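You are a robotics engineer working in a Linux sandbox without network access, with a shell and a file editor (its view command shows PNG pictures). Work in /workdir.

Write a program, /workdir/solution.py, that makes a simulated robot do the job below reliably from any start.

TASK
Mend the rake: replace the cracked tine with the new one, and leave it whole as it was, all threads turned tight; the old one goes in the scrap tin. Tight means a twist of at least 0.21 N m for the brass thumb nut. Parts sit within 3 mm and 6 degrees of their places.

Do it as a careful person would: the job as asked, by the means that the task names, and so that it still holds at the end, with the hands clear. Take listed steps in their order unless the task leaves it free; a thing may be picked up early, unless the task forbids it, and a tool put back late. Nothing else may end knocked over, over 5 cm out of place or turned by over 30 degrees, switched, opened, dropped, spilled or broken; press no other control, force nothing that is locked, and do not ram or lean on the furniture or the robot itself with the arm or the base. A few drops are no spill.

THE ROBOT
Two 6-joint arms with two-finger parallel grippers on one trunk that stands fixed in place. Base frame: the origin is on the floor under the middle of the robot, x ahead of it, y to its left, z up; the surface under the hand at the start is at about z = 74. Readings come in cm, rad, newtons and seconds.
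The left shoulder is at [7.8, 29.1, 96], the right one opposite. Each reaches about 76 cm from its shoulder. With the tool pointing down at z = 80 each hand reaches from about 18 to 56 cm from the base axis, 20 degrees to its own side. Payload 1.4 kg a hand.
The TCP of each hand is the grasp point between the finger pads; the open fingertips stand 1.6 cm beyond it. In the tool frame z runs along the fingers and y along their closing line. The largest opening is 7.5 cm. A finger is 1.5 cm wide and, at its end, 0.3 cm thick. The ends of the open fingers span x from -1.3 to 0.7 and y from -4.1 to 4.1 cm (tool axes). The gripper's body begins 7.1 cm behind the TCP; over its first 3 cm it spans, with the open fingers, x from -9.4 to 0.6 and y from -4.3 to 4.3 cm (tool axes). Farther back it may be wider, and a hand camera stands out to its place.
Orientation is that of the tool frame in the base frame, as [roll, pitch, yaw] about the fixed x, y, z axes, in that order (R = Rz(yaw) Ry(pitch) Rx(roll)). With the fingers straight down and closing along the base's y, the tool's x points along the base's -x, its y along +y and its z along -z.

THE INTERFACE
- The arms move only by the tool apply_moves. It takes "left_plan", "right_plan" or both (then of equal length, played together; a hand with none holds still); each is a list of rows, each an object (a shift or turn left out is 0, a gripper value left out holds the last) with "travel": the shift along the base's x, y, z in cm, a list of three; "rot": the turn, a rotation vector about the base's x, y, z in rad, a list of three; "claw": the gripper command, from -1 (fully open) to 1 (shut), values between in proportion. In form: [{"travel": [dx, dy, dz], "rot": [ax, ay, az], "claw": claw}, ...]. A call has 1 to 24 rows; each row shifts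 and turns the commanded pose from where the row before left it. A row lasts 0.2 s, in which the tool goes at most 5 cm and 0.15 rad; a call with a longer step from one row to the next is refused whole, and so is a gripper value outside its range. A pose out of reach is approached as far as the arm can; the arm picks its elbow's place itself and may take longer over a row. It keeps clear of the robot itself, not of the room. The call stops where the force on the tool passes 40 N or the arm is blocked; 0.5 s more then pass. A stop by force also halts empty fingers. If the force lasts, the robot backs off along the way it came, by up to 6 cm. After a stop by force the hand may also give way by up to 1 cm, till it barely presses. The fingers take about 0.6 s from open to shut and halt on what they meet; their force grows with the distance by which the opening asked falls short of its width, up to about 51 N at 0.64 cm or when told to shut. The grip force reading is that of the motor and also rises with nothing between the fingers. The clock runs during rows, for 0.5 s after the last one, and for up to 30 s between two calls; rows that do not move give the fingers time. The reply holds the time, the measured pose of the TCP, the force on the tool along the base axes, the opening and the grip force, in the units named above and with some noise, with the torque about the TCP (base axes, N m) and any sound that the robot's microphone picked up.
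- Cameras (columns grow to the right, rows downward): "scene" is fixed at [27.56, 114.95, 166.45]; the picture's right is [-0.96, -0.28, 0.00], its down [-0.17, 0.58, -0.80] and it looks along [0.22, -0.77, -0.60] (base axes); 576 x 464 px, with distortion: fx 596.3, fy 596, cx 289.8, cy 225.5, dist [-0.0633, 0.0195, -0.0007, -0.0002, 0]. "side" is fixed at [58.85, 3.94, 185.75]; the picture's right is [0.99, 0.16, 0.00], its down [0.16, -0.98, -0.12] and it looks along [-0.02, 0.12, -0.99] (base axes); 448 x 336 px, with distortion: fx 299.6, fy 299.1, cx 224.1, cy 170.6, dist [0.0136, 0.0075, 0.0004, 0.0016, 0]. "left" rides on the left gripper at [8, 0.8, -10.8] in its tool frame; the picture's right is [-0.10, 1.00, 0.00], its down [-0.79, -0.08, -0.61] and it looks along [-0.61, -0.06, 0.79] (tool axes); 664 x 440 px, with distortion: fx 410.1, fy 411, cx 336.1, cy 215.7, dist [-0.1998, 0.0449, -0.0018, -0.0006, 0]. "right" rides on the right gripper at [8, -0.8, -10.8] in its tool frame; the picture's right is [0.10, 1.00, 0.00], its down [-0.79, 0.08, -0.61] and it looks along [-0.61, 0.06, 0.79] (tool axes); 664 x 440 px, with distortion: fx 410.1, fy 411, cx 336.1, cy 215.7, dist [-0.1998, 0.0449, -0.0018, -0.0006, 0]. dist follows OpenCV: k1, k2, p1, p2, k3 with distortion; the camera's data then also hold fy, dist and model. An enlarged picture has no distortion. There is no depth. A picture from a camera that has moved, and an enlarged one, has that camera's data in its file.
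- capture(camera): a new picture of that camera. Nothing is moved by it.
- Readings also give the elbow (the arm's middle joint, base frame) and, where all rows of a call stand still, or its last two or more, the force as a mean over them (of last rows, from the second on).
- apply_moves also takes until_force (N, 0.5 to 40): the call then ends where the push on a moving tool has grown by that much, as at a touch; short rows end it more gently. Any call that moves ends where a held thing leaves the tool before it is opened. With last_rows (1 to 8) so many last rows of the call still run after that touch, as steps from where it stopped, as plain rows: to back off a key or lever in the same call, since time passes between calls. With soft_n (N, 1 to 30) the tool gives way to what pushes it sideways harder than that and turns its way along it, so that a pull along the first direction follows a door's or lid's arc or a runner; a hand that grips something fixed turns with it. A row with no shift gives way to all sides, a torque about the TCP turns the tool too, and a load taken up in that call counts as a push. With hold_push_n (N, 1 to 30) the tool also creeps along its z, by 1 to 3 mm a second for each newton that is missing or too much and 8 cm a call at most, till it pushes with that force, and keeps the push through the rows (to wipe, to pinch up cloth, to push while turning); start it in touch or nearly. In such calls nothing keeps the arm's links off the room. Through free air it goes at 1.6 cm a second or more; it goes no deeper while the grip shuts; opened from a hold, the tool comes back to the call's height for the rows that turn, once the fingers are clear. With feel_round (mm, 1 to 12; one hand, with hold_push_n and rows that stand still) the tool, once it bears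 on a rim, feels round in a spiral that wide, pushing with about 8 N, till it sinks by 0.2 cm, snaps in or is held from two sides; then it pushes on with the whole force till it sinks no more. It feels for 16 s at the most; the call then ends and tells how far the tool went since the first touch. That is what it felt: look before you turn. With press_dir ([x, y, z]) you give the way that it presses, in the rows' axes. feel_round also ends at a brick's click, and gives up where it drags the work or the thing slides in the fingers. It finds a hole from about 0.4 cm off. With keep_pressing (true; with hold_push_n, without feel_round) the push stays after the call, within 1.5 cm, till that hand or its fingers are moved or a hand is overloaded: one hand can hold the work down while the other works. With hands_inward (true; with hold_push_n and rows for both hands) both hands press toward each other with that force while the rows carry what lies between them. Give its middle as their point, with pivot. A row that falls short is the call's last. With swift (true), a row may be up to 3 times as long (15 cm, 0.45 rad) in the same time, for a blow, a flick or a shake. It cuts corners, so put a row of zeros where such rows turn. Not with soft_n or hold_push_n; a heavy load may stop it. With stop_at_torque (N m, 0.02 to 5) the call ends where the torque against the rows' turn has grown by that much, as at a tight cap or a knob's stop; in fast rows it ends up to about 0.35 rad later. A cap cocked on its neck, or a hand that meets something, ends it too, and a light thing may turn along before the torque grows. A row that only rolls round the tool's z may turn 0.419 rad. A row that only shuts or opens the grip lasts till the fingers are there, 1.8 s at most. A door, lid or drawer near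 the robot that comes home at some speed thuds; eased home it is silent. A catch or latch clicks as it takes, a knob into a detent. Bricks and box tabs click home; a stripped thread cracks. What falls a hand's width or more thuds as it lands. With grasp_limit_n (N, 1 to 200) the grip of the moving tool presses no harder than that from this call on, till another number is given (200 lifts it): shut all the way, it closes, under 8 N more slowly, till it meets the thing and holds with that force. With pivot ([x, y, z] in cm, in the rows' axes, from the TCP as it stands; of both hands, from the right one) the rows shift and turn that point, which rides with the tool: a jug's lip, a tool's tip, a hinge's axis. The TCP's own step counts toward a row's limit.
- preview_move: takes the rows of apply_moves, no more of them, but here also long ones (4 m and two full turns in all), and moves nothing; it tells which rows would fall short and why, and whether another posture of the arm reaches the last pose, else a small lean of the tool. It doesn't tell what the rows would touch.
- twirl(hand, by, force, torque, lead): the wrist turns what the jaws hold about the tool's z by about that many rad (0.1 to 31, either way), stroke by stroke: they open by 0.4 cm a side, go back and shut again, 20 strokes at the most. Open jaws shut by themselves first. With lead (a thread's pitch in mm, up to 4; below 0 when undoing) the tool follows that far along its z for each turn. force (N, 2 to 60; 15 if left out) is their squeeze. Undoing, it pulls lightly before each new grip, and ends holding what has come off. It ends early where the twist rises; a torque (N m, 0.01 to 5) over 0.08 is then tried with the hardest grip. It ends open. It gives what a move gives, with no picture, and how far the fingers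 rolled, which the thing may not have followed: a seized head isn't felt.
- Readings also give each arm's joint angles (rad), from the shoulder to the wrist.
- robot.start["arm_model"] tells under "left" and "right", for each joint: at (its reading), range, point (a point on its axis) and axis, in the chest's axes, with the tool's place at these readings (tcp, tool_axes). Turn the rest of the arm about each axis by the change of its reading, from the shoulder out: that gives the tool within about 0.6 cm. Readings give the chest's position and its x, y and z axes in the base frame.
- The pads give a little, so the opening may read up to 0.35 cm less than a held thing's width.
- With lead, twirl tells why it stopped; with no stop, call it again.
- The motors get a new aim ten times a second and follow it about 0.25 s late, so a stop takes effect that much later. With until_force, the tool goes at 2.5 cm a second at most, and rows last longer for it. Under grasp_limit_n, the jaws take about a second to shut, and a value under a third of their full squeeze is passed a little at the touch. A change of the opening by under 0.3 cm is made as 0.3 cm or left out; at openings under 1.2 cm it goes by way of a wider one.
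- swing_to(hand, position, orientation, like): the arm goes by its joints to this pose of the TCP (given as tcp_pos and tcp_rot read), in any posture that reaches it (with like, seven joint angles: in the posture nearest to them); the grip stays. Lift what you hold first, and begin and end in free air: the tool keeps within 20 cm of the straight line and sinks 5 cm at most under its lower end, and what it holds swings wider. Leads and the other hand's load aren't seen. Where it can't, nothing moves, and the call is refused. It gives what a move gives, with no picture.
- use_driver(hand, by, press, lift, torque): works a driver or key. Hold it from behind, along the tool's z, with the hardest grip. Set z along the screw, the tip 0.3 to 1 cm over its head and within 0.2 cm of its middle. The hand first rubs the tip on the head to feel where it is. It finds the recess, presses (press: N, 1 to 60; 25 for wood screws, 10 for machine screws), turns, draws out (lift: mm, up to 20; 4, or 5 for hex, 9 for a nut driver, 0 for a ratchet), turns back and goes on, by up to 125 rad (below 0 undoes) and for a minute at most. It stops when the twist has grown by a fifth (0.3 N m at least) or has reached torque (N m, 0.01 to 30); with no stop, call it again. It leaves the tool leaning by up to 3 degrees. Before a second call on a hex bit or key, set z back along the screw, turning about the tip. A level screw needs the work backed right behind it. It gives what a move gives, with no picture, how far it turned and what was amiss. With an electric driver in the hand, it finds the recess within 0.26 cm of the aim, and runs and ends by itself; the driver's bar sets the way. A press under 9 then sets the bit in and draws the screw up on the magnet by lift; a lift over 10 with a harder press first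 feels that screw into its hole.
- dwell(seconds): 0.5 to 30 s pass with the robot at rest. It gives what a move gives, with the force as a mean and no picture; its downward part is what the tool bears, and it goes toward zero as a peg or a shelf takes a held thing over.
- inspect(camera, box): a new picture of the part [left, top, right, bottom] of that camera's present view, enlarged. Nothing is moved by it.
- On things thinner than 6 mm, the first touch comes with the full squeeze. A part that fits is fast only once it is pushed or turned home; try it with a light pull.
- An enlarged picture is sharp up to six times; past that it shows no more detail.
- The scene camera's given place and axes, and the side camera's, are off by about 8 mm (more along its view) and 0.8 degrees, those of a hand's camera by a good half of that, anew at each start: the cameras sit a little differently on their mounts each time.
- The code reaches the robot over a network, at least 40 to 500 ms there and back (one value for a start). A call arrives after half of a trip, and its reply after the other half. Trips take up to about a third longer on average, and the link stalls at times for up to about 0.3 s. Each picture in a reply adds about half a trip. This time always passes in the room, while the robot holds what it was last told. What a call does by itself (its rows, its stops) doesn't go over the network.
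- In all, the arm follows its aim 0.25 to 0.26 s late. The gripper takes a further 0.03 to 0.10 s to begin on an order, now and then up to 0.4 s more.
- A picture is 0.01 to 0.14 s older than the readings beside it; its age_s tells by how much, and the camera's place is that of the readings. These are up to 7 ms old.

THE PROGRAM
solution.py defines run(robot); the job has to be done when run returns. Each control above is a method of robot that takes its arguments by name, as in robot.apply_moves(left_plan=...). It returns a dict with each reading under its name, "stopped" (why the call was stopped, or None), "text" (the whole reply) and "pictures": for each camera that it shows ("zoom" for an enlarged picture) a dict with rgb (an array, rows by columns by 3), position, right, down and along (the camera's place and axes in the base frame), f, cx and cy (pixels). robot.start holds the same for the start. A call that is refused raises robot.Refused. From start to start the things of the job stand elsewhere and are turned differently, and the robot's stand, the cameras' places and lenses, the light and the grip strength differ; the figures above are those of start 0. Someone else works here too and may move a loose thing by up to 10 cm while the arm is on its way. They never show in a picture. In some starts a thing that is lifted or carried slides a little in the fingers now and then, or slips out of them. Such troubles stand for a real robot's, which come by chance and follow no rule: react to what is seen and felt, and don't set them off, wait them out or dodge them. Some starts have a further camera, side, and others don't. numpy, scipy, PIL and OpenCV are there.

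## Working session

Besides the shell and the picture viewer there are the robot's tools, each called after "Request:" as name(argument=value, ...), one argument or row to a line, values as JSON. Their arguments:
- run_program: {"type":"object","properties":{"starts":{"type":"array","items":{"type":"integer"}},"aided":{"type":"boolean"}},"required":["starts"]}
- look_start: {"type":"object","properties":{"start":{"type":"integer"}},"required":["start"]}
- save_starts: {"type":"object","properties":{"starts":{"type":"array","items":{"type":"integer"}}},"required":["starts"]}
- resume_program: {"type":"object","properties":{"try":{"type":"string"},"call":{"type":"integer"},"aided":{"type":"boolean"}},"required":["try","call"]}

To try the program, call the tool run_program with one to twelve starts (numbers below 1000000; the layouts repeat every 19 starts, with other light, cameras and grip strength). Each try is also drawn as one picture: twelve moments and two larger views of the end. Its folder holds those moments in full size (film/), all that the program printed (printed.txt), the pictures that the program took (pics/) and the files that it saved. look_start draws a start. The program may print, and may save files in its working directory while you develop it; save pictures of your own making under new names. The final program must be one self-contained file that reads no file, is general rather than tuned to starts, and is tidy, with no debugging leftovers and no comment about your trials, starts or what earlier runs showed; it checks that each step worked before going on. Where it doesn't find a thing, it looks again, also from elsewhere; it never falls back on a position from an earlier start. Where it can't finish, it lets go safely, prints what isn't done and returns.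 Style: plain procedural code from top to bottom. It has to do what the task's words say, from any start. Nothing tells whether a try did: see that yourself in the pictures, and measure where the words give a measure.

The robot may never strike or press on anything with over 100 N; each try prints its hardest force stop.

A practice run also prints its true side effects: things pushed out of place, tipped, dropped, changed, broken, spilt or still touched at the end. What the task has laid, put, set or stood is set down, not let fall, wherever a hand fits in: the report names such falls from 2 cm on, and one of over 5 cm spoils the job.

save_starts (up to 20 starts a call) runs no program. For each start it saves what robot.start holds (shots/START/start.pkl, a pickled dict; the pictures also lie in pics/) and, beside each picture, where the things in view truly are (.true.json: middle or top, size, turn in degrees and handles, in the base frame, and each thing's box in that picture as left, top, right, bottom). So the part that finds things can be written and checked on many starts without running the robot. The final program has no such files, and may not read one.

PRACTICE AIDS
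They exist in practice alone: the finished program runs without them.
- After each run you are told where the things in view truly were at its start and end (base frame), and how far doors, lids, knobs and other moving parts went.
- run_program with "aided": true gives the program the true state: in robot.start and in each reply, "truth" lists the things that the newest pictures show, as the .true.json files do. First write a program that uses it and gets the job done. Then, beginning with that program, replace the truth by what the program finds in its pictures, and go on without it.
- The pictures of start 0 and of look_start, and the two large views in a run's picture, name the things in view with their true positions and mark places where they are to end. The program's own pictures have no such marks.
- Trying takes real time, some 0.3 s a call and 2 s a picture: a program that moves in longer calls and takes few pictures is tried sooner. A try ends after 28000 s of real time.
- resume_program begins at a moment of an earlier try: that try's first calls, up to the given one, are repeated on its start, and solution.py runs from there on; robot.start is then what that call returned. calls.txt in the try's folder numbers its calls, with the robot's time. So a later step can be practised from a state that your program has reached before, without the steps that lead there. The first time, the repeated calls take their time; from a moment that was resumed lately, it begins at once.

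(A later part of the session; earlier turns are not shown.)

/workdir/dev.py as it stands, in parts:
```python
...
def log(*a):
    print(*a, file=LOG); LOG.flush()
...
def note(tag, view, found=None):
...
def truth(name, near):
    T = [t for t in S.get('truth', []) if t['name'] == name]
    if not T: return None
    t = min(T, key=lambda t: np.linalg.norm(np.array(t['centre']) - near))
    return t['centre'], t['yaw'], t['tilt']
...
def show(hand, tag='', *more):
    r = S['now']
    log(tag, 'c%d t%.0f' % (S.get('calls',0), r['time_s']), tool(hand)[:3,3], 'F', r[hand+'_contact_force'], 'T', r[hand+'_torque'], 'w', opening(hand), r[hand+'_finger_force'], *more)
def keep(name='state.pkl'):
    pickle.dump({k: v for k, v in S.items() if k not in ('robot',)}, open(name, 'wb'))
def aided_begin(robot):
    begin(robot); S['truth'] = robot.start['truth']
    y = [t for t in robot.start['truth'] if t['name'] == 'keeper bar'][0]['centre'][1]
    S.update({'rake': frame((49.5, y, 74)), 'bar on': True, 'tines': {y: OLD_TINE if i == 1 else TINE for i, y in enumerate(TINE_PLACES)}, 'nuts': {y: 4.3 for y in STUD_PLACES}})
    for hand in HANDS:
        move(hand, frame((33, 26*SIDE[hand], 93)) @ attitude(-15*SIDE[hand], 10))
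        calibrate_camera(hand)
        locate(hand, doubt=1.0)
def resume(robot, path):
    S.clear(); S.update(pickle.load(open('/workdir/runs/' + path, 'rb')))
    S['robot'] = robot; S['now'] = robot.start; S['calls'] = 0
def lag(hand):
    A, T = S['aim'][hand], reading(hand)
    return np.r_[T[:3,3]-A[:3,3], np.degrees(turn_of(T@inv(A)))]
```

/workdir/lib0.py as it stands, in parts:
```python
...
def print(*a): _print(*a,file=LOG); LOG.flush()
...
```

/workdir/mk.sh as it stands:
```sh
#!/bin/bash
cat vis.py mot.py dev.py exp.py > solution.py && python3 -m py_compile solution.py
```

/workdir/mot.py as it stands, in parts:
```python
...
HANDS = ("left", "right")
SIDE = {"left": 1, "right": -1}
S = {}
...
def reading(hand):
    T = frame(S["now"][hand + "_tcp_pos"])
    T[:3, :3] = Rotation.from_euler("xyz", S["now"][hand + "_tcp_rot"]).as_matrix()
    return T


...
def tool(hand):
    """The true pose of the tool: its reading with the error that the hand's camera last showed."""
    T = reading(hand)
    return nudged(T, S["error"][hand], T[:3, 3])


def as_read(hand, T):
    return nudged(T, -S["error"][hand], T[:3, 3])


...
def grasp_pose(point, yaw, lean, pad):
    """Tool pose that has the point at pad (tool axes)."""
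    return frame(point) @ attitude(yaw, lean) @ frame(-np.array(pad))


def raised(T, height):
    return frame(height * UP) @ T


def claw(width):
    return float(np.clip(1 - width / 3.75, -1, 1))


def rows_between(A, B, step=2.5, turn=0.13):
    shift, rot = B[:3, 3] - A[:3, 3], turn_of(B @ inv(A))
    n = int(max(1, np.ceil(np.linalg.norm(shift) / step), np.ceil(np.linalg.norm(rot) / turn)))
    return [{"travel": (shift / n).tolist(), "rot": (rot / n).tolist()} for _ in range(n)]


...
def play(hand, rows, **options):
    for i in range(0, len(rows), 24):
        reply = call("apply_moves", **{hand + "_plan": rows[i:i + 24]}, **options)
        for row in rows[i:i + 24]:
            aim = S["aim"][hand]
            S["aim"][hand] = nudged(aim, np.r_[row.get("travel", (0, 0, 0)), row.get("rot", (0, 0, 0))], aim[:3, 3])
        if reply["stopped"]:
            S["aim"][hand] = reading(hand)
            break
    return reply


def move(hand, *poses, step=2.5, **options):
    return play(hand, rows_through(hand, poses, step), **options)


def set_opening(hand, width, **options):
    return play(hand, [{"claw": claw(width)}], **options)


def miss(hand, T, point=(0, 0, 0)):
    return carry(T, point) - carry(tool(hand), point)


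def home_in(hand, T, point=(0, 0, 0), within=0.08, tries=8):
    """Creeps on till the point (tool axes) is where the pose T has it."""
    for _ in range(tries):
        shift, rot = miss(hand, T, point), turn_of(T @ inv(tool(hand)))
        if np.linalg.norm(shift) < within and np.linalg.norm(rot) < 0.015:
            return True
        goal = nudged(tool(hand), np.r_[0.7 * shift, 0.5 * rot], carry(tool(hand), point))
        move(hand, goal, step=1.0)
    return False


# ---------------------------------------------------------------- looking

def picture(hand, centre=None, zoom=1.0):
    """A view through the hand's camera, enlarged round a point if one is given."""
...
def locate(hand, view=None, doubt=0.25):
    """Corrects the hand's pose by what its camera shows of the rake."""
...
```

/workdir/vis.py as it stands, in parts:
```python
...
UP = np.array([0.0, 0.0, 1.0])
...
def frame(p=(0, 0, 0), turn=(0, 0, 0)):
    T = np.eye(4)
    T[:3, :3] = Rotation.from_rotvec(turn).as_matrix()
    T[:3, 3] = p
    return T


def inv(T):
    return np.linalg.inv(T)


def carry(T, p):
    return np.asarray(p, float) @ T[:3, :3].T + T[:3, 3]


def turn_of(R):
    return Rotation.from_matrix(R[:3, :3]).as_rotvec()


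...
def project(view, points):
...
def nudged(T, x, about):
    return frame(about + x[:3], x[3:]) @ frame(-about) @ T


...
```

```bash
cd /workdir
cat > t2.py <<'EOF'
from vis import *; import kin,pickle
np.set_printoptions(precision=2,suppress=True,linewidth=200)
st=pickle.load(open('shots/0/start.pkl','rb'))
M=st['arm_model']
for k,v in M['left'].items(): print(k,v)
def attitude(yaw, lean): return frame(turn=np.radians(yaw) * UP) @ frame(turn=(0, np.pi - np.radians(lean), 0))
def gp(point,yaw,lean,pad): return frame(point) @ attitude(yaw, lean) @ frame(-np.array(pad))
def margin(h,T):
    q,e=kin.ik(M[h],T[:3,3],T[:3,:3],[0,0.8,0,1.2,0.7,1.57,0])
    r=np.array(M[h]['range']); m=np.minimum(q-r[:,0],r[:,1]-q)[kin.IDX]
    return e,q,m
for y in (5,-5,10,35,25,40):
  for h in ('left','right'):
    if y>20 and h=='right': continue
    for yaw in (-90,90):
        s=''
        for lean in (-45,-30,-15,0,15,30,45,60):
            r=[margin(h,gp((49.5 if y<20 else 48.5,y,z),yaw,lean,(0,0,1.1))) for z in ((77.9,85) if y<20 else (75.8,83))]
            s+=' %3d:'%lean+'/'.join(('%4.2f'%m.min() if e<0.05 else '-%3.1f'%e) for e,q,m in r)
        print(y,h,yaw,s)
EOF
python3 t2.py
```

```text
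at [0.46216, 0.13963, 0.00017, 1.68965, 1.32977, 1.57638, 0.45972]
range [[-2.58309, 3.01942], [-1.53589, 2.05949], [0.0, 0.0], [0.03491, 3.05433], [-1.53589, 1.53589], [0.03491, 3.10669], [-2.05949, 2.05949]]
point [[6.0, 30.0, -4.09], [7.79, 29.11, 0.0], [7.79, 29.11, 0.0], [11.08, 27.47, 26.14], [33.65, 16.22, 25.68], [37.07, 14.52, 18.21], [33.49, 16.33, 14.75]]
axis [[0.0, 0.0, -1.0], [0.4459, 0.8951, 0.0], [0.0, 0.0, 0.0], [0.4459, 0.8951, 0.0], [0.4459, 0.8951, 0.0], [0.895, -0.4458, -0.0174], [0.013, -0.0127, 0.9998]]
slides [False, False, False, False, False, False, False]
tcp [28.92, 16.5, 1.71]
tool_axes [[-0.9999, 0.0023, 0.0131], [0.0025, 0.9999, 0.0127], [-0.013, 0.0127, -0.9998]]
5 left -90  -45:-6.9/-7.6 -30:-4.4/-5.2 -15:-1.9/-2.9   0:0.23/-0.6  15:0.58/0.35  30:0.83/0.61  45:0.81/0.81  60:0.55/0.55
5 left 90  -45:0.19/0.19 -30:0.17/0.17 -15:0.12/0.12   0:0.05/0.05  15:-0.9/-1.0  30:-3.1/-3.8  45:-5.9/-6.6  60:-8.7/-9.3
5 right -90  -45:-1.0/-1.0 -30:-0.7/-0.7 -15:-1.2/-1.2   0:-2.2/-2.5  15:-4.4/-5.0  30:-7.1/-7.8  45:-9.8/-10.5  60:-12.6/-13.2
5 right 90  -45:-11.8/-12.3 -30:-9.1/-9.7 -15:-6.3/-7.1   0:-3.5/-4.4  15:-0.8/-1.8  30:0.72/0.47  45:0.88/0.88  60:0.65/0.65
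-5 left -90  -45:-11.8/-12.3 -30:-9.1/-9.7 -15:-6.3/-7.1   0:-3.5/-4.4  15:-0.8/-1.8  30:0.72/0.47  45:0.88/0.88  60:0.65/0.65
-5 left 90  -45:-1.0/-1.0 -30:-0.7/-0.7 -15:-1.2/-1.2   0:-2.2/-2.5  15:-4.4/-5.0  30:-7.1/-7.8  45:-9.8/-10.5  60:-12.6/-13.2
-5 right -90  -45:0.19/0.19 -30:0.17/0.17 -15:0.12/0.12   0:0.05/0.05  15:-0.9/-1.0  30:-3.1/-3.8  45:-5.9/-6.6  60:-8.7/-9.3
-5 right 90  -45:-6.9/-7.6 -30:-4.4/-5.2 -15:-1.9/-2.8   0:0.23/-0.6  15:0.58/0.35  30:0.83/0.61  45:0.81/0.81  60:0.55/0.55
10 left -90  -45:-4.7/-5.5 -30:-2.3/-3.2 -15:0.01/-1.1   0:0.42/0.18  15:0.65/0.42  30:0.83/0.61  45:0.78/0.77  60:0.51/0.51
10 left 90  -45:0.35/0.35 -30:0.30/0.30 -15:0.23/0.23   0:0.14/0.14  15:0.04/0.04  30:-1.5/-1.9  45:-4.1/-4.7  60:-6.9/-7.5
10 right -90  -45:-2.5/-2.5 -30:-2.2/-2.2 -15:-2.6/-2.7   0:-4.2/-4.7  15:-6.6/-7.3  30:-9.3/-10.0  45:-12.1/-12.7  60:-14.8/-15.3
10 right 90  -45:-14.5/-14.9 -30:-11.6/-12.2 -15:-8.7/-9.4   0:-5.7/-6.6  15:-2.8/-3.7  30:0.21/-0.9  45:0.92/0.84  60:0.71/0.71
35 left -90  -45:0.62/0.46 -30:0.69/0.54 -15:0.58/0.56   0:0.47/0.47  15:0.36/0.36  30:0.22/0.22  45:0.04/0.04  60:-2.3/-2.3
35 left 90  -45:0.24/0.09 -30:0.48/0.30 -15:0.64/0.43   0:0.71/0.51  15:0.60/0.55  30:0.49/0.49  45:0.34/0.34  60:0.12/0.12
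25 left -90  -45:0.24/0.09 -30:0.48/0.30 -15:0.64/0.43   0:0.71/0.51  15:0.60/0.55  30:0.49/0.49  45:0.34/0.34  60:0.12/0.12
25 left 90  -45:0.62/0.46 -30:0.69/0.54 -15:0.58/0.56   0:0.47/0.47  15:0.36/0.36  30:0.22/0.22  45:0.04/0.04  60:-2.3/-2.3
40 left -90  -45:0.67/0.62 -30:0.56/0.56 -15:0.46/0.46   0:0.36/0.36  15:0.24/0.24  30:0.10/0.10  45:-1.1/-1.1  60:-3.9/-3.9
40 left 90  -45:-0.2/-1.0 -30:0.32/0.14 -15:0.54/0.33   0:0.69/0.47  15:0.72/0.57  30:0.62/0.62  45:0.51/0.51  60:0.34/0.34
```

```bash
cd /workdir && cat > exp.py <<'EOF'


def run(robot):
    aided_begin(robot)
    move('left',frame((33,22,100))@attitude(-90,45))
    for k,(yaw,lean) in enumerate([(0,0),(70,0)]):
        move('right',frame((33,-8,89))@attitude(yaw,lean)); set_opening('right',3.0)
        v=picture('left'); img=cv2.resize(v['rgb'][...,::-1].copy(),None,fx=2,fy=2,interpolation=cv2.INTER_CUBIC)
        T=tool('right')
        for a in range(-14,15,2):
            for z in range(-24,3,2):
                p=project(v,carry(T,(a,0,z) if k==0 else (0,a,z)))*2+0.5
                cv2.circle(img,(int(p[0]),int(p[1])),3 if a%10==0 or z%10==0 else 1,(0,255,255) if a>=0 else (0,255,0),-1)
        cv2.imwrite('hand%d.jpg'%k,img[::-1,::-1])
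EOF
./mk.sh
```

```text
(no output)
```

Request:
run_program(
  starts=[0],
  aided=true,
)

```text
start 0: the program ran to its end; ended at 16 s after 13 calls; force stops 0; side effects: none; picture: runs/010_start0/film.png
truly, at the start (base frame, cm): tine middle [49.5, 10.6, 79.8], turned -90.0 degrees; tine middle [49.5, 7.8, 79.8], turned -90.0 degrees; tine middle [49.5, 5.0, 79.8], turned -90.0 degrees; tine middle [40.9, -12.8, 78.8], turned -108.0 degrees; tine middle [49.5, -0.6, 79.8], turned -90.0 degrees; keeper bar middle [49.5, 5.0, 77.9], turned -90.0 degrees; brass thumb nut middle [49.5, 15.0, 79.1], turned -90.0 degrees; brass thumb nut middle [49.5, -5.0, 79.1], turned -90.0 degrees; cracked tine middle [49.5, 2.2, 79.8], turned -90.0 degrees; rake scrap top [58.5, -21.0, 74.4], turned -90.0 degrees; tine block middle [38.7, -19.9, 75.0], turned -108.0 degrees; bar rest middle [48.5, 35.0, 74.7], turned -90.0 degrees; scrap tin middle [58.5, -21.0, 75.5], turned -90.0 degrees
truly, at the end (base frame, cm): tine middle [49.5, 10.6, 79.8], turned -90.0 degrees; tine middle [49.5, 7.8, 79.8], turned -90.0 degrees; tine middle [49.5, 5.0, 79.8], turned -90.0 degrees; tine middle [40.9, -12.8, 78.8], turned -108.0 degrees; tine middle [49.5, -0.6, 79.8], turned -90.0 degrees; keeper bar middle [49.5, 5.0, 77.9], turned -90.0 degrees; brass thumb nut middle [49.5, 15.0, 79.1], turned -90.0 degrees; brass thumb nut middle [49.5, -5.0, 79.1], turned -90.0 degrees; cracked tine middle [49.5, 2.2, 79.8], turned -90.0 degrees; rake scrap top [58.5, -21.0, 74.4], turned -90.0 degrees; tine block middle [38.7, -19.9, 75.0], turned -108.0 degrees; scrap tin middle [58.5, -21.0, 75.5], turned -90.0 degrees; bar rest middle [48.5, 35.0, 74.7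], turned -90.0 degrees
```

View /workdir/runs/010_start0/hand0.jpg

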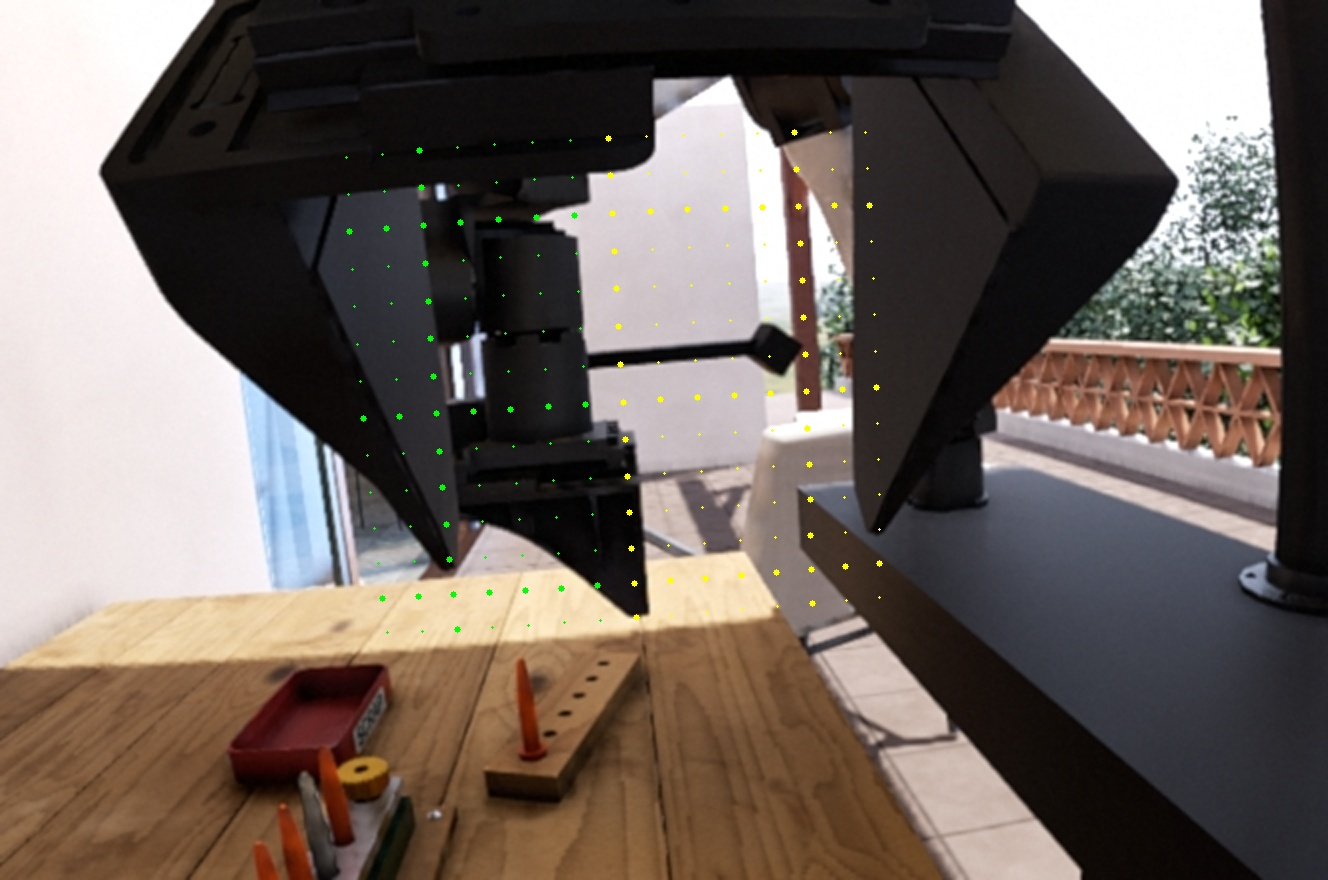

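View /workdir/runs/010_start0/hand1.jpg

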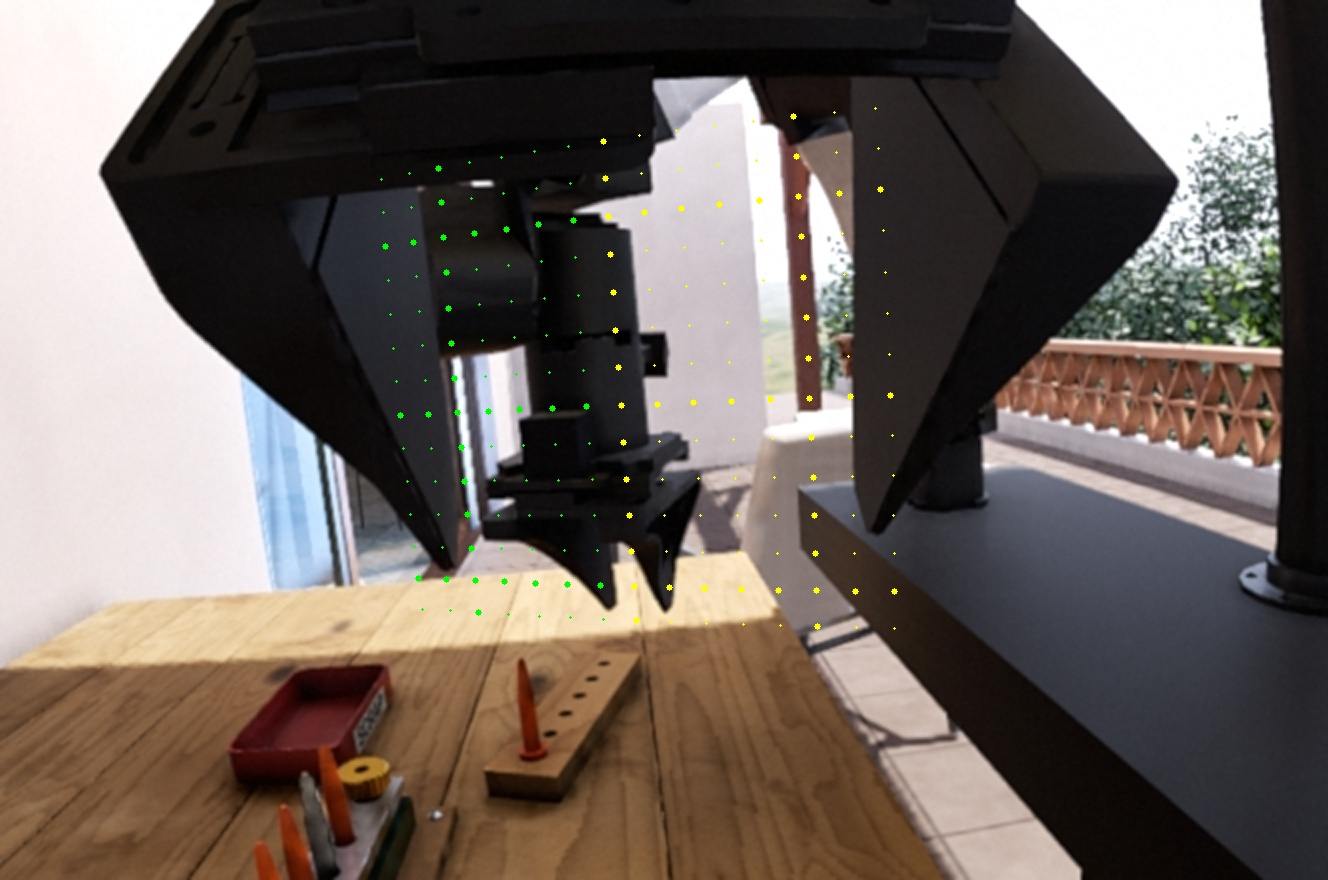

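```bash
cd /workdir
python3 - <<'EOF'
s=open('mot.py').read()
a=s.index('def home_in'); b=s.index('# ---------------------------------------------------------------- looking')
s=s[:a]+'''def home_in(hand, T, point=(0, 0, 0), within=0.08, tries=8):
    """Creeps on against the joints' friction till the point (tool axes) is where the pose T has it."""
    for _ in range(tries):
        shift, rot = miss(hand, T, point), turn_of(T @ inv(tool(hand)))
        if np.linalg.norm(shift * (1, 1, 0.7)) < within and np.linalg.norm(rot) < 0.02:
            return True
        aim, now = S["aim"][hand], reading(hand)
        lead = np.clip(aim[:3, 3] - now[:3, 3] + shift * (0.8, 0.8, 1.2), -LEAD - abs(shift), LEAD + abs(shift))
        twist = np.clip(turn_of(aim @ inv(now)) + 0.5 * rot, -0.03 - abs(rot), 0.03 + abs(rot))
        play(hand, rows_between(aim, nudged(now, np.r_[lead, twist], now[:3, 3]), 1.0) + [{}, {}])
    return False


'''+s[b:]
s=s.replace('S = {}\n','LEAD = np.array([0.5, 0.5, 1.2])\nS = {}\n')
s=s.replace('''        if reply["stopped"]:
            S["aim"][hand] = reading(hand)''','''        if reply["stopped"] or "out of reach" in reply["text"]:
            S["aim"][hand] = reading(hand)''')
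open('mot.py','w').write(s)
s=open('dev.py').read()
s=s.replace('''    pickle.dump({k: v''','''    log('KEEP', name, 'at call', S.get('calls', 0))
    pickle.dump({k: v''')
open('dev.py','w').write(s)
EOF
cat > exp.py <<'EOF'

NUT_PAD=(-0.2,0,1.1)
def arc(hand,centre,yaws,rise,lean=20):
    n=int(abs(yaws[1]-yaws[0])/7.2)+2
    Ts=[as_read(hand,grasp_pose(centre+z*UP,y,lean,NUT_PAD)) for y,z in zip(np.linspace(*yaws,n),np.linspace(0,rise,n))]
    return [r for A,B in zip(Ts,Ts[1:]) for r in rows_between(A,B,turn=0.15)]

def unscrew(hand,y):
    c=carry(S['rake'],(0,y,5.5)); pad=NUT_PAD
    y0,y1=(0,100) if hand=='right' else (-100,0)
    P=lambda y:grasp_pose(c,y,20,pad)
    G=P(y0)
    move(hand,raised(G,8)); locate(hand,doubt=0.5); set_opening(hand,3.8)
    move(hand,raised(G,2)); locate(hand); home_in(hand,raised(G,2),pad,0.15)
    move(hand,G,step=0.6)
    lead=0.125*(y1-y0)/360
    for k in range(45):
        ok=home_in(hand,P(y0),pad,0.2,3); m=miss(hand,P(y0),pad)
        play(hand,[{'claw':1.0}]+arc(hand,c,(y0,y1),lead),grasp_limit_n=30); c[2]+=lead; S['nuts'][y]+=lead
        if k%4==0 or k>18: locate(hand)
        show(hand,'turned %d'%k,m,lag(hand),truth('brass thumb nut',c))
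        if k>=16:
            z=tool(hand)[2,3]
            play(hand,[{'travel':[0,0,0.33]}]*3+[{}]*2); show(hand,'  pull',round(tool(hand)[2,3]-z,2),lag(hand))
            if tool(hand)[2,3]-z>0.45: break
            play(hand,[{'travel':[0,0,-0.33]}]*3)
        play(hand,[{'claw':claw(3.8)}]+arc(hand,c,(y1,y0),0)+[{}])
    S['nuts'].pop(y)
    move(hand,raised(P(y1),2.5))
    q=c+[-7,0,0]; yaw=-30*SIDE[hand]
    move(hand,raised(P(yaw),2.5),raised(grasp_pose(q,yaw,20,pad),2.5)); note('held',picture(hand,carry(tool(hand),pad),3))
    q[2]=74+1.2
    move(hand,grasp_pose(q,yaw,20,pad),step=1); home_in(hand,grasp_pose(q,yaw,20,pad),pad,0.1,4); picture(hand); show(hand,'low',truth('brass thumb nut',q))
    set_opening(hand,4.5); move(hand,raised(tool(hand),3)); note('set',picture(hand,q,2.5)); show(hand,'left',truth('brass thumb nut',q))
    move(hand,raised(tool(hand),10),frame((33, 26*SIDE[hand], 93)) @ attitude(-15*SIDE[hand], 10))

def run(robot):
    aided_begin(robot)
    unscrew('right',-10.0)
    unscrew('left',10.0)
    keep()
EOF
./mk.sh
```

```text
(no output)
```

Request:
run_program(
  starts=[0],
  aided=true,
)

```text
start 0: the program ran to its end; ended at 496 s after 197 calls; force stops 0; side effects: none; picture: runs/011_start0/film.png
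truly, at the start (base frame, cm): tine middle [49.5, 10.6, 79.8], turned -90.0 degrees; tine middle [49.5, 7.8, 79.8], turned -90.0 degrees; tine middle [49.5, 5.0, 79.8], turned -90.0 degrees; tine middle [40.9, -12.8, 78.8], turned -108.0 degrees; tine middle [49.5, -0.6, 79.8], turned -90.0 degrees; keeper bar middle [49.5, 5.0, 77.9], turned -90.0 degrees; brass thumb nut middle [49.5, 15.0, 79.1], turned -90.0 degrees; brass thumb nut middle [49.5, -5.0, 79.1], turned -90.0 degrees; cracked tine middle [49.5, 2.2, 79.8], turned -90.0 degrees; rake scrap top [58.5, -21.0, 74.4], turned -90.0 degrees; tine block middle [38.7, -19.9, 75.0], turned -108.0 degrees; bar rest middle [48.5, 35.0, 74.7], turned -90.0 degrees; scrap tin middle [58.5, -21.0, 75.5], turned -90.0 degrees
truly, at the end (base frame, cm): tine middle [49.5, 10.5, 79.8], turned -90.0 degrees; tine middle [49.5, 7.8, 79.8], turned -90.0 degrees; tine middle [49.5, 5.0, 79.8], turned -90.0 degrees; tine middle [40.9, -12.8, 78.8], turned -108.0 degrees; tine middle [49.5, -0.6, 79.8], turned -90.0 degrees; keeper bar middle [49.4, 4.9, 77.9], turned -90.0 degrees; brass thumb nut middle [42.3, 15.1, 74.8], turned -156.0 degrees; brass thumb nut middle [42.4, -5.2, 74.8], turned -147.0 degrees; cracked tine middle [49.5, 2.2, 79.8], turned -90.0 degrees; rake scrap top [58.5, -21.0, 74.4], turned -90.0 degrees; tine block middle [38.7, -19.9, 75.0], turned -108.0 degrees; bar rest middle [48.5, 35.0, 74.7], turned -90.0 degrees; scrap tin middle [58.5, -21.0, 75.5], turned -90.0 degrees
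```

```bash
cd /workdir && cut -c1-220 runs/011_start0/log.txt
```

```text
  [1 calibrate] share 0.87 n 137 x [-0.1  -0.23  0.34] [-0.2  0.1 -0. ]
  [2 locate] share 0.84 n 106 x [ 0.07  0.23 -0.36] [1.5 2.8 1. ]
  [3 calibrate] share 0.89 n 143 x [-0.73 -0.    0.6 ] [ 0.3 -0.1 -0.1]
  [4 locate] share 0.82 n 79 x [ 0.25  0.06 -0.24] [-0.7 -1.1  0.9]
  [5 locate] share 0.92 n 248 x [-0.17  0.37  0.4 ] [ 0.4 -0.5  0.1]
  [6 locate] share 0.94 n 284 x [-0.04  0.04 -0.02] [ 0.  -0.3 -0. ]
  [7 locate] share 0.87 n 147 x [ 0.17 -0.04 -0.01] [0.4 0.3 0.1]
turned 0 c18 t22 [49.44 -5.39 80.17] F [-2.5, -0.6, 1.9] T [-0.05, 0.32, -0.11] w 2.85 26.5 [-0.06  0.06  0.1 ] [ 0.01  0.08  0.18  0.12 -0.39 -0.49] ([49.5, -5.0, 79.2], -5.0, 0)
turned 1 c21 t31 [49.46 -5.44 80.29] F [-2.4, -0.8, -0.4] T [-0.02, 0.17, -0.06] w 2.89 29.4 [0.09 0.04 0.18] [-0.05  0.01 -0.05  0.08 -0.27 -0.49] ([49.5, -5.0, 79.2], 91.0, 0)
turned 2 c23 t39 [49.47 -5.34 80.45] F [4.4, 1.9, 0.2] T [-0.08, 0.24, -0.1] w 2.89 29.0 [-0.02 -0.01  0.  ] [-0.04  0.11  0.07  0.13 -0.21 -0.3 ] ([49.5, -5.0, 79.2], -169.0, 0)
turned 3 c25 t47 [49.47 -5.37 80.43] F [-11.5, -4.0, -0.6] T [-0.06, -0.18, -0.09] w 2.85 29.2 [-0.01  0.04  0.03] [-0.04  0.08  0.02  0.06 -0.17 -0.22] ([49.5, -5.0, 79.3], -68.0, 0)
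  [8 locate] share 0.83 n 147 x [-0.   -0.   -0.04] [0.2 0.6 0.3]
turned 4 c28 t56 [49.46 -5.37 80.38] F [-8.4, -3.2, 0.7] T [-0.07, 0.01, -0.12] w 2.89 28.5 [-0.02 -0.04  0.04] [-0.05  0.08 -0.11  0.19 -0.2   0.1 ] ([49.5, -5.0, 79.3], 31.0, 0)
turned 5 c30 t64 [49.42 -5.37 80.54] F [-2.9, -0.3, 0.3] T [-0.09, 0.29, -0.1] w 2.89 30.2 [-0.13  0.05 -0.  ] [-0.09  0.08  0.02  0.33 -0.33 -0.24] ([49.5, -5.0, 79.3], 132.0, 0)
turned 6 c32 t72 [49.46 -5.37 80.43] F [-5.7, -1.6, 0.6] T [-0.04, -0.04, -0.08] w 2.85 29.6 [ 0.07 -0.05  0.14] [-0.05  0.08 -0.13  0.14  0.01  0.06] ([49.5, -5.0, 79.4], -128.0, 0)
turned 7 c34 t81 [49.47 -5.38 80.6 ] F [1.9, 1.3, 1.5] T [-0.04, 0.0, -0.09] w 2.89 28.8 [ 0.1  -0.02  0.09] [-0.04  0.07  0.01  0.42 -0.21 -0.38] ([49.5, -5.0, 79.4], -30.0, 0)
  [9 locate] share 0.84 n 148 x [-0.04  0.05 -0.05] [0.1 0.  0.1]
turned 8 c37 t88 [49.52 -5.42 80.61] F [0.3, 0.5, 0.1] T [-0.21, 0.2, -0.09] w 2.89 29.3 [0.06 0.07 0.17] [-0.03  0.08 -0.07  0.29 -0.12 -0.28] ([49.5, -5.0, 79.4], 69.0, 0)
turned 9 c39 t97 [49.52 -5.48 80.57] F [0.7, 1.3, 0.1] T [-0.18, -0.02, -0.08] w 2.89 29.1 [-0.05  0.03  0.08] [-0.03  0.02 -0.14  0.2  -0.25 -0.32] ([49.5, -5.0, 79.5], 170.0, 0)
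turned 10 c41 t105 [49.49 -5.39 80.64] F [6.3, 4.2, 0.2] T [-0.09, 0.01, -0.08] w 2.85 29.0 [0.02 0.12 0.2 ] [-0.06  0.11 -0.11  0.18 -0.2  -0.3 ] ([49.5, -5.0, 79.5], -93.0, 0)
turned 11 c43 t113 [49.51 -5.43 80.55] F [-8.4, -2.3, 0.3] T [0.03, -0.06, -0.1] w 2.93 27.8 [-0.03 -0.06  0.17] [-0.04  0.07 -0.23  0.11 -0.1  -0.21] ([49.5, -5.0, 79.6], 6.0, 0)
  [10 locate] share 0.81 n 142 x [ 0.04 -0.02  0.02] [0.  0.1 0. ]
turned 12 c46 t121 [49.45 -5.44 80.61] F [-3.1, -1.0, 0.2] T [-0.05, 0.19, -0.08] w 2.89 29.8 [-0.01  0.1   0.22] [-0.06  0.05 -0.19  0.06 -0.17 -0.45] ([49.5, -5.0, 79.6], 108.0, 0)
turned 13 c50 t132 [49.48 -5.55 80.68] F [-10.3, -3.5, 0.6] T [-0.15, 0.03, -0.09] w 2.85 30.1 [0.1  0.09 0.21] [ 0.03 -0.06 -0.87 -0.24 -0.3  -0.12] ([49.5, -5.0, 79.6], -154.0, 0)
turned 14 c53 t141 [49.44 -5.44 80.92] F [-0.9, 1.0, -0.7] T [-0.04, -0.12, -0.12] w 2.89 28.7 [-0.03  0.02 -0.11] [ 0.01  0.04 -0.15  0.38 -0.48 -0.36] ([49.5, -5.0, 79.7], -55.0, 0)
turned 15 c55 t149 [49.49 -5.4  80.91] F [-10.0, -3.5, -0.5] T [0.0, -0.27, -0.08] w 2.89 29.2 [-0.01 -0.01 -0.  ] [ 0.06  0.08 -0.2   0.3  -0.11 -0.11] ([49.5, -5.0, 79.7], 45.0, 0)
  [11 locate] share 0.83 n 143 x [ 0.01 -0.04  0.  ] [ 0.1 -0.1 -0.1]
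turned 16 c59 t159 [49.48 -5.45 80.9 ] F [-9.2, -3.2, -1.0] T [-0.01, -0.06, -0.11] w 2.85 31.0 [0.1  0.02 0.02] [-0.07 -0.03 -0.55 -0.06 -0.07 -0.03] ([49.5, -5.0, 79.7], 144.0, 0)
  pull c60 t161 [49.44 -5.44 80.98] F [-3.5, -0.4, -3.2] T [-0.05, -0.01, -0.09] w 2.85 30.6 0.08 [-0.11 -0.02 -1.46 -0.06 -0.07 -0.03]
turned 17 c63 t171 [49.45 -5.22 81.08] F [8.8, 5.2, 0.5] T [-0.06, 0.02, -0.05] w 2.89 28.5 [ 0.02 -0.06 -0.09] [-0.1   0.2  -0.41  0.2  -0.18  0.14] ([49.5, -5.0, 79.8], -117.0, 0)
  pull c64 t172 [49.41 -5.25 81.07] F [-3.6, -1.5, -3.1] T [0.07, -0.27, -0.02] w 2.89 28.4 -0.01 [-0.14  0.17 -1.41  0.03  0.06  0.01]
turned 18 c67 t182 [49.44 -5.33 81.06] F [-5.7, -1.9, 1.8] T [-0.11, 0.09, -0.13] w 2.89 27.7 [-0.08 -0.03 -0.05] [-0.11  0.09 -0.46  0.18 -0.08 -0.17] ([49.5, -5.0, 79.8], -17.0, 0)
  pull c68 t184 [49.44 -5.34 81.13] F [-5.4, -1.6, -3.8] T [0.01, -0.05, -0.07] w 2.89 27.9 0.07 [-0.11  0.08 -1.38  0.01  0.16 -0.13]
  [12 locate] share 0.81 n 144 x [0.01 0.02 0.07] [-0.   0.1  0.1]
turned 19 c72 t193 [49.39 -5.15 80.94] F [5.0, 2.5, -0.4] T [0.2, -0.11, -0.06] w 2.85 29.8 [ 0.   -0.01 -0.01] [-0.15  0.3  -0.56  0.32  0.06  0.22] ([49.5, -5.0, 79.8], 84.0, 0)
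  pull c73 t195 [49.36 -5.33 80.95] F [-6.3, -3.9, -4.8] T [0.15, -0.2, -0.02] w 2.85 29.7 0.01 [-0.18  0.12 -1.54  0.29  0.22  0.27]
  [13 locate] share 0.81 n 146 x [ 0.02 -0.06 -0.03] [-0.  0. -0.]
turned 20 c77 t204 [49.44 -5.23 81.12] F [5.2, 3.5, 1.1] T [0.01, -0.05, 0.01] w 2.89 28.7 [-0.14 -0.05 -0.17] [-0.09  0.16 -0.44  0.25 -0.17  0.14] ([49.5, -5.0, 79.9], -178.0, 0)
  pull c78 t206 [49.39 -5.27 81.12] F [-4.6, -1.4, -3.8] T [0.02, -0.12, -0.09] w 2.89 28.8 0.0 [-0.14  0.12 -1.43  0.14  0.08  0.12]
  [14 locate] share 0.78 n 141 x [-0.04  0.03 -0.07] [0.  0.1 0. ]
turned 21 c82 t215 [49.46 -5.28 81.05] F [-12.0, -5.0, -0.1] T [0.01, -0.06, -0.06] w 2.89 29.1 [-0.06 -0.1   0.1 ] [-0.11  0.14 -0.62  0.37 -0.15  0.31] ([49.5, -5.1, 79.9], -78.0, 0)
  pull c83 t217 [49.43 -5.31 81.53] F [-0.3, 1.2, -1.2] T [-0.02, -0.04, 0.01] w 2.89 29.5 0.48 [-0.14  0.11 -1.13  0.24  0.16  0.2 ]
low c88 t224 [42.04 -5.32 76.05] F [-2.3, -1.0, 3.2] T [0.0, 0.07, 0.0] w 2.89 29.2 ([42.4, -5.2, 74.9], -147.0, 1)
left c91 t227 [41.84 -5.54 77.92] F [-1.6, -0.9, -1.0] T [0.03, -0.08, -0.02] w 4.48 0.0 ([42.4, -5.2, 74.8], -147.0, 0)
  [17 locate] share 0.90 n 181 x [ 0.15 -0.2   0.01] [-0.3  1.  -0.8]
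  [18 locate] share 0.82 n 155 x [-0.07  0.02  0.09] [ 0.1 -0.1 -0. ]
  [19 locate] share 0.89 n 256 x [ 0.03 -0.01 -0.2 ] [ 0.5 -1.2  0.5]
turned 0 c102 t244 [48.78 15.01 80.43] F [-7.3, 3.4, 1.2] T [-0.21, -0.07, -0.15] w 2.89 29.5 [-0.01 -0.07  0.06] [-0.04  0.1   0.18 -0.28 -0.25 -0.05] ([49.5, 15.0, 79.2], 10.0, 0)
turned 1 c105 t254 [49.06 15.04 80.25] F [0.9, 0.9, 0.7] T [-0.11, 0.04, -0.09] w 2.85 28.5 [0.05 0.04 0.12] [ 0.08  0.03 -0.15 -0.32 -0.15 -0.37] ([49.5, 15.0, 79.2], 107.0, 0)
turned 2 c107 t262 [49.14 15.03 80.4 ] F [3.4, -0.3, 0.7] T [0.1, 0.15, -0.13] w 2.89 29.4 [0.07 0.07 0.03] [ 0.16  0.02 -0.03 -0.21 -0.55 -0.39] ([49.5, 15.0, 79.2], -153.0, 0)
turned 3 c109 t270 [49.06 15.07 80.29] F [-4.8, 2.3, -0.4] T [0.17, -0.03, -0.09] w 2.89 29.1 [ 0.05 -0.01  0.04] [ 0.08  0.06 -0.18 -0.27 -0.27 -0.35] ([49.5, 15.0, 79.3], -54.0, 0)
  [20 locate] share 0.85 n 241 x [-0.01 -0.01  0.01] [ 0.2 -0.3  0.3]
turned 4 c112 t278 [49.07 15.05 80.32] F [-1.6, 1.1, 0.7] T [-0.01, 0.07, -0.1] w 2.85 30.3 [ 0.03 -0.    0.15] [ 0.08  0.02 -0.18 -0.16 -0.38 -0.14] ([49.5, 15.0, 79.3], 45.0, 0)
turned 5 c114 t286 [48.99 15.09 80.27] F [3.9, -1.5, 0.5] T [0.18, -0.08, -0.07] w 2.93 29.6 [-0.06 -0.1   0.18] [-0.    0.06 -0.26 -0.26  0.02 -0.52] ([49.5, 15.0, 79.4], 143.0, 0)
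turned 6 c117 t296 [49.07 15.07 80.27] F [-2.8, 2.2, -0.3] T [-0.04, 0.07, -0.11] w 2.93 29.5 [-0.01 -0.07  0.12] [ 0.07 -0.   -0.54 -0.48 -0.16 -0.5 ] ([49.5, 15.0, 79.4], -118.0, 0)
turned 7 c119 t304 [49.09 15.12 80.53] F [-3.9, 2.2, 0.8] T [0.21, -0.1, -0.12] w 2.85 29.2 [ 0.04 -0.05  0.01] [ 0.09  0.05 -0.31 -0.2  -0.04 -0.3 ] ([49.5, 15.0, 79.4], -18.0, 0)
  [21 locate] share 0.86 n 249 x [-0.02  0.01  0.  ] [-0.  -0.1 -0. ]
turned 8 c122 t312 [49.06 15.06 80.59] F [-1.5, 1.1, -0.5] T [-0.01, 0.0, -0.1] w 2.89 28.8 [-0.05 -0.06  0.03] [ 0.03  0.01 -0.28 -0.37 -0.27 -0.3 ] ([49.5, 15.0, 79.5], 79.0, 0)
turned 9 c124 t320 [49.01 15.03 80.47] F [-2.9, 1.4, 0.2] T [-0.05, -0.06, -0.13] w 2.93 29.6 [-0.1  -0.11  0.07] [-0.02 -0.02 -0.43 -0.37  0.13 -0.53] ([49.5, 15.0, 79.5], 178.0, 0)
turned 10 c126 t329 [49.06 15.02 80.54] F [-7.4, 2.8, 0.4] T [0.06, -0.04, -0.1] w 2.89 28.5 [ 0.01 -0.04  0.08] [ 0.03 -0.03 -0.4  -0.37 -0.16 -0.35] ([49.5, 15.0, 79.5], -82.0, 0)
turned 11 c128 t337 [49.07 15.04 80.53] F [0.6, 0.7, 0.0] T [0.01, 0.08, -0.13] w 2.85 28.5 [0.02 0.06 0.12] [ 0.04 -0.01 -0.44 -0.26 -0.16 -0.21] ([49.5, 15.0, 79.6], 16.0, 0)
  [22 locate] share 0.84 n 246 x [ 0.02  0.02 -0.  ] [-0.1 -0.1 -0. ]
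turned 12 c131 t345 [49.02 15.03 80.48] F [0.6, 0.1, 0.1] T [-0.04, 0.04, -0.06] w 2.93 29.0 [ 0.02 -0.11  0.16] [ 0.01 -0.   -0.53 -0.26 -0.27 -0.43] ([49.5, 15.0, 79.6], 115.0, 0)
turned 13 c133 t354 [49.13 15.21 80.62] F [6.4, -3.0, -0.5] T [0.15, 0.04, -0.12] w 2.89 29.1 [-0.07  0.    0.21] [ 0.12  0.18 -0.43 -0.26 -0.16 -0.21] ([49.5, 15.0, 79.6], -145.0, 0)
turned 14 c136 t363 [49.06 15.05 80.72] F [2.9, -0.6, 0.0] T [0.16, 0.13, -0.1] w 2.85 30.8 [ 0.03 -0.01  0.14] [ 0.06  0.04 -0.72  0.02 -0.2  -0.58] ([49.5, 15.0, 79.7], -47.0, 0)
turned 15 c138 t371 [49.04 15.02 80.75] F [0.1, 1.3, -0.3] T [-0.11, 0.06, -0.1] w 2.89 27.7 [ 0.   -0.    0.01] [ 0.04  0.01 -0.73 -0.14 -0.2   0.  ] ([49.5, 15.0, 79.7], 50.0, 0)
  [23 locate] share 0.85 n 255 x [ 0.02  0.03 -0.02] [-0.   0.1 -0. ]
turned 16 c141 t379 [49.1  15.03 80.95] F [-5.3, 2.2, 0.1] T [0.11, -0.09, -0.1] w 2.89 28.6 [ 0.04  0.06 -0.06] [ 0.11  0.05 -0.57 -0.19 -0.31 -0.25] ([49.5, 15.0, 79.7], 149.0, 0)
  pull c142 t381 [49.11 15.02 81.  ] F [-2.7, 0.8, -4.7] T [-0.07, -0.06, -0.05] w 2.89 28.8 0.05 [ 0.12  0.04 -1.51 -0.19 -0.31 -0.25]
turned 17 c145 t390 [49.09 14.98 80.77] F [-6.0, 4.0, 0.1] T [-0.03, -0.1, -0.13] w 2.89 29.8 [ 0.04  0.08 -0.05] [ 0.1   0.   -0.79  0.02 -0.2  -0.18] ([49.5, 15.0, 79.8], -111.0, 0)
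  pull c146 t392 [49.1  15.02 80.82] F [0.5, 0.4, -3.9] T [0.0, -0.01, -0.05] w 2.89 29.6 0.05 [ 0.11  0.04 -1.73  0.02 -0.2  -0.06]
turned 18 c149 t401 [48.98 15.   80.89] F [-3.6, 2.6, 0.0] T [-0.13, 0.04, -0.1] w 2.85 28.9 [ 0.08  0.01 -0.02] [-0.01  0.02 -0.7  -0.14  0.09 -0.23] ([49.5, 15.0, 79.8], -13.0, 0)
  pull c150 t403 [48.99 15.03 80.98] F [3.9, -1.1, -7.3] T [-0.06, 0.03, -0.07] w 2.85 29.3 0.09 [-0.    0.05 -1.6  -0.25  0.09 -0.15]
  [24 locate] share 0.83 n 248 x [0.   0.01 0.01] [-0.  -0.1 -0. ]
turned 19 c154 t412 [49.09 14.97 80.97] F [-0.5, 1.2, 0.5] T [-0.02, 0.07, -0.11] w 2.89 29.2 [0.11 0.03 0.04] [ 0.1   0.   -0.66 -0.19 -0.31 -0.3 ] ([49.5, 15.0, 79.8], 85.0, 0)
  pull c155 t414 [49.09 14.98 81.01] F [0.5, 0.8, -4.4] T [-0.05, -0.09, -0.04] w 2.89 29.0 0.04 [ 0.1   0.01 -1.61 -0.08 -0.09 -0.21]
  [25 locate] share 0.85 n 252 x [ 0.   -0.01 -0.01] [-0.   0.1  0. ]
turned 20 c159 t424 [49.05 15.03 80.95] F [-4.7, 1.7, 0.0] T [0.23, 0.01, -0.13] w 2.89 28.8 [0.08 0.03 0.11] [ 0.07  0.04 -0.71 -0.25 -0.2  -0.44] ([49.5, 15.0, 79.9], -175.0, 0)
  pull c160 t426 [49.06 15.04 80.99] F [0.1, -0.2, -3.8] T [0.06, 0.12, -0.04] w 2.89 28.9 0.04 [ 0.08  0.05 -1.66 -0.25 -0.2  -0.32]
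  [26 locate] share 0.79 n 231 x [-0.01 -0.05  0.04] [ 0.1 -0.1 -0.1]
turned 21 c164 t435 [49.03 15.07 80.95] F [5.2, -1.2, 0.5] T [-0.08, 0.05, -0.06] w 2.85 30.1 [ 0.06 -0.05  0.05] [ 0.03  0.04 -0.71 -0.36 -0.2  -0.07] ([49.5, 15.0, 79.9], -76.0, 1)
  pull c165 t437 [48.95 15.1  81.19] F [0.5, -0.2, -2.1] T [-0.07, -0.03, -0.03] w 2.85 30.5 0.24 [-0.05  0.07 -1.46 -0.25  0.2  -0.15]
  [27 locate] share 0.80 n 237 x [-0.02  0.03 -0.03] [-0.1 -0.2  0. ]
turned 22 c169 t446 [48.99 15.01 80.82] F [-2.3, 1.8, 0.5] T [-0.06, -0.03, -0.08] w 2.93 29.4 [-0.   -0.07  0.23] [-0.03  0.01 -0.9  -0.08 -0.14 -0.21] ([49.5, 15.0, 80.0], 24.0, 1)
  pull c170 t448 [48.98 15.03 81.22] F [-0.2, 0.3, -1.0] T [-0.05, -0.06, -0.04] w 2.93 30.1 0.4 [-0.04  0.03 -1.49  0.03  0.31 -0.18]
  [28 locate] share 0.84 n 248 x [ 0.02  0.01 -0.03] [-0.1 -0.1 -0. ]
turned 23 c174 t457 [49.1  15.05 80.99] F [1.7, -0.8, 1.2] T [-0.01, -0.04, -0.08] w 2.89 29.2 [ 0.01 -0.03  0.17] [ 0.1   0.06 -0.8  -0.25 -0.2  -0.26] ([49.5, 15.0, 79.9], 129.0, 1)
  pull c175 t459 [48.99 15.05 81.26] F [0.5, -0.5, -1.3] T [-0.03, -0.1, -0.06] w 2.89 29.2 0.27 [-0.01  0.06 -1.52  0.02  0.2   0.17]
  [29 locate] share 0.70 n 209 x [ 0.02 -0.01  0.07] [ 0.3  0.5 -0. ]
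turned 24 c181 t471 [48.92 15.09 81.49] F [0.5, 0.6, 0.1] T [-0.09, 0.06, -0.04] w 2.89 28.8 [ 0.09 -0.15  0.03] [-0.11  0.03 -0.95 -0.25  0.21  0.01] ([49.5, 15.0, 80.1], -130.0, 1)
  pull c182 t473 [48.73 15.16 81.86] F [0.6, -1.0, -2.0] T [0.0, -0.01, -0.04] w 2.89 28.4 0.37 [-0.3   0.1  -1.57 -0.03  0.84  0.08]
  [30 locate] share 0.78 n 236 x [ 0.01  0.02 -0.17] [-0.6 -0.9  0.1]
turned 25 c187 t483 [49.18 15.02 81.23] F [-1.1, 1.1, 0.0] T [0.01, -0.04, -0.29] w 2.89 28.6 [-0.05 -0.01  0.01] [ 0.15 -0.03 -0.94 -0.28 -0.57 -1.37] ([49.5, 15.0, 79.9], -128.0, 0)
  pull c188 t485 [49.11 15.03 81.77] F [0.3, 0.9, -0.9] T [-0.07, -0.08, -0.08] w 2.89 28.3 0.54 [ 0.08 -0.02 -1.39 -0.23  0.11 -0.43]
low c193 t491 [41.99 15.3  76.07] F [-1.8, 1.6, 6.8] T [-0.06, 0.0, -0.05] w 2.89 27.6 ([42.3, 15.1, 74.9], -156.0, 0)
left c196 t493 [41.76 15.39 77.73] F [-0.1, 1.6, -1.9] T [-0.02, -0.05, -0.04] w 4.48 0.1 ([42.3, 15.1, 74.8], -156.0, 0)
KEEP state.pkl at call 197
```

```bash
cd /workdir && cat > exp.py <<'EOF'

def run(robot):
    resume(robot,'011_start0/state.pkl')
    for h in HANDS: log(h,'lag',lag(h))
    hand='left'; c=carry(S['rake'],(0,0,3.9)); pad=(0,0,1.15)
    move('right',grasp_pose(c+[-8,-6,8],25,35,(0,0,0))); log('lag',lag('right')); locate('right',doubt=0.5)
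    G=grasp_pose(c,-90,20,pad)
    set_opening(hand,5.0)
    move(hand,raised(G,12),raised(G,8)); log('lag',lag(hand)); locate(hand,doubt=0.5); locate(hand); home_in(hand,raised(G,8),pad)
    for z in (6,4,3,2,1.5,1,0.5,0):
        move(hand,raised(G,z),step=1); locate(hand); home_in(hand,raised(G,z),pad,0.12,3); show(hand,'z %.1f'%z,miss(hand,raised(G,z),pad),lag(hand))
    note('side',picture('right',c+[0,0,3],1.6))
    set_opening(hand,0,grasp_limit_n=200); show(hand,'grip',lag(hand))
    note('side',picture('right',c+[0,0,3],1.6))
    for k in range(10):
        play(hand,[{'travel':[0,0,0.4]}]*2+[{}]); note('side',picture('right',c+[0,0,3],1.6)); 
        show(hand,'up',lag(hand),truth('keeper bar',c),[t['centre'][2] for t in S['truth'] if t['name'].endswith('tine')])
    note('own',picture(hand))
    keep()
EOF
./mk.sh
```

```text
(no output)
```

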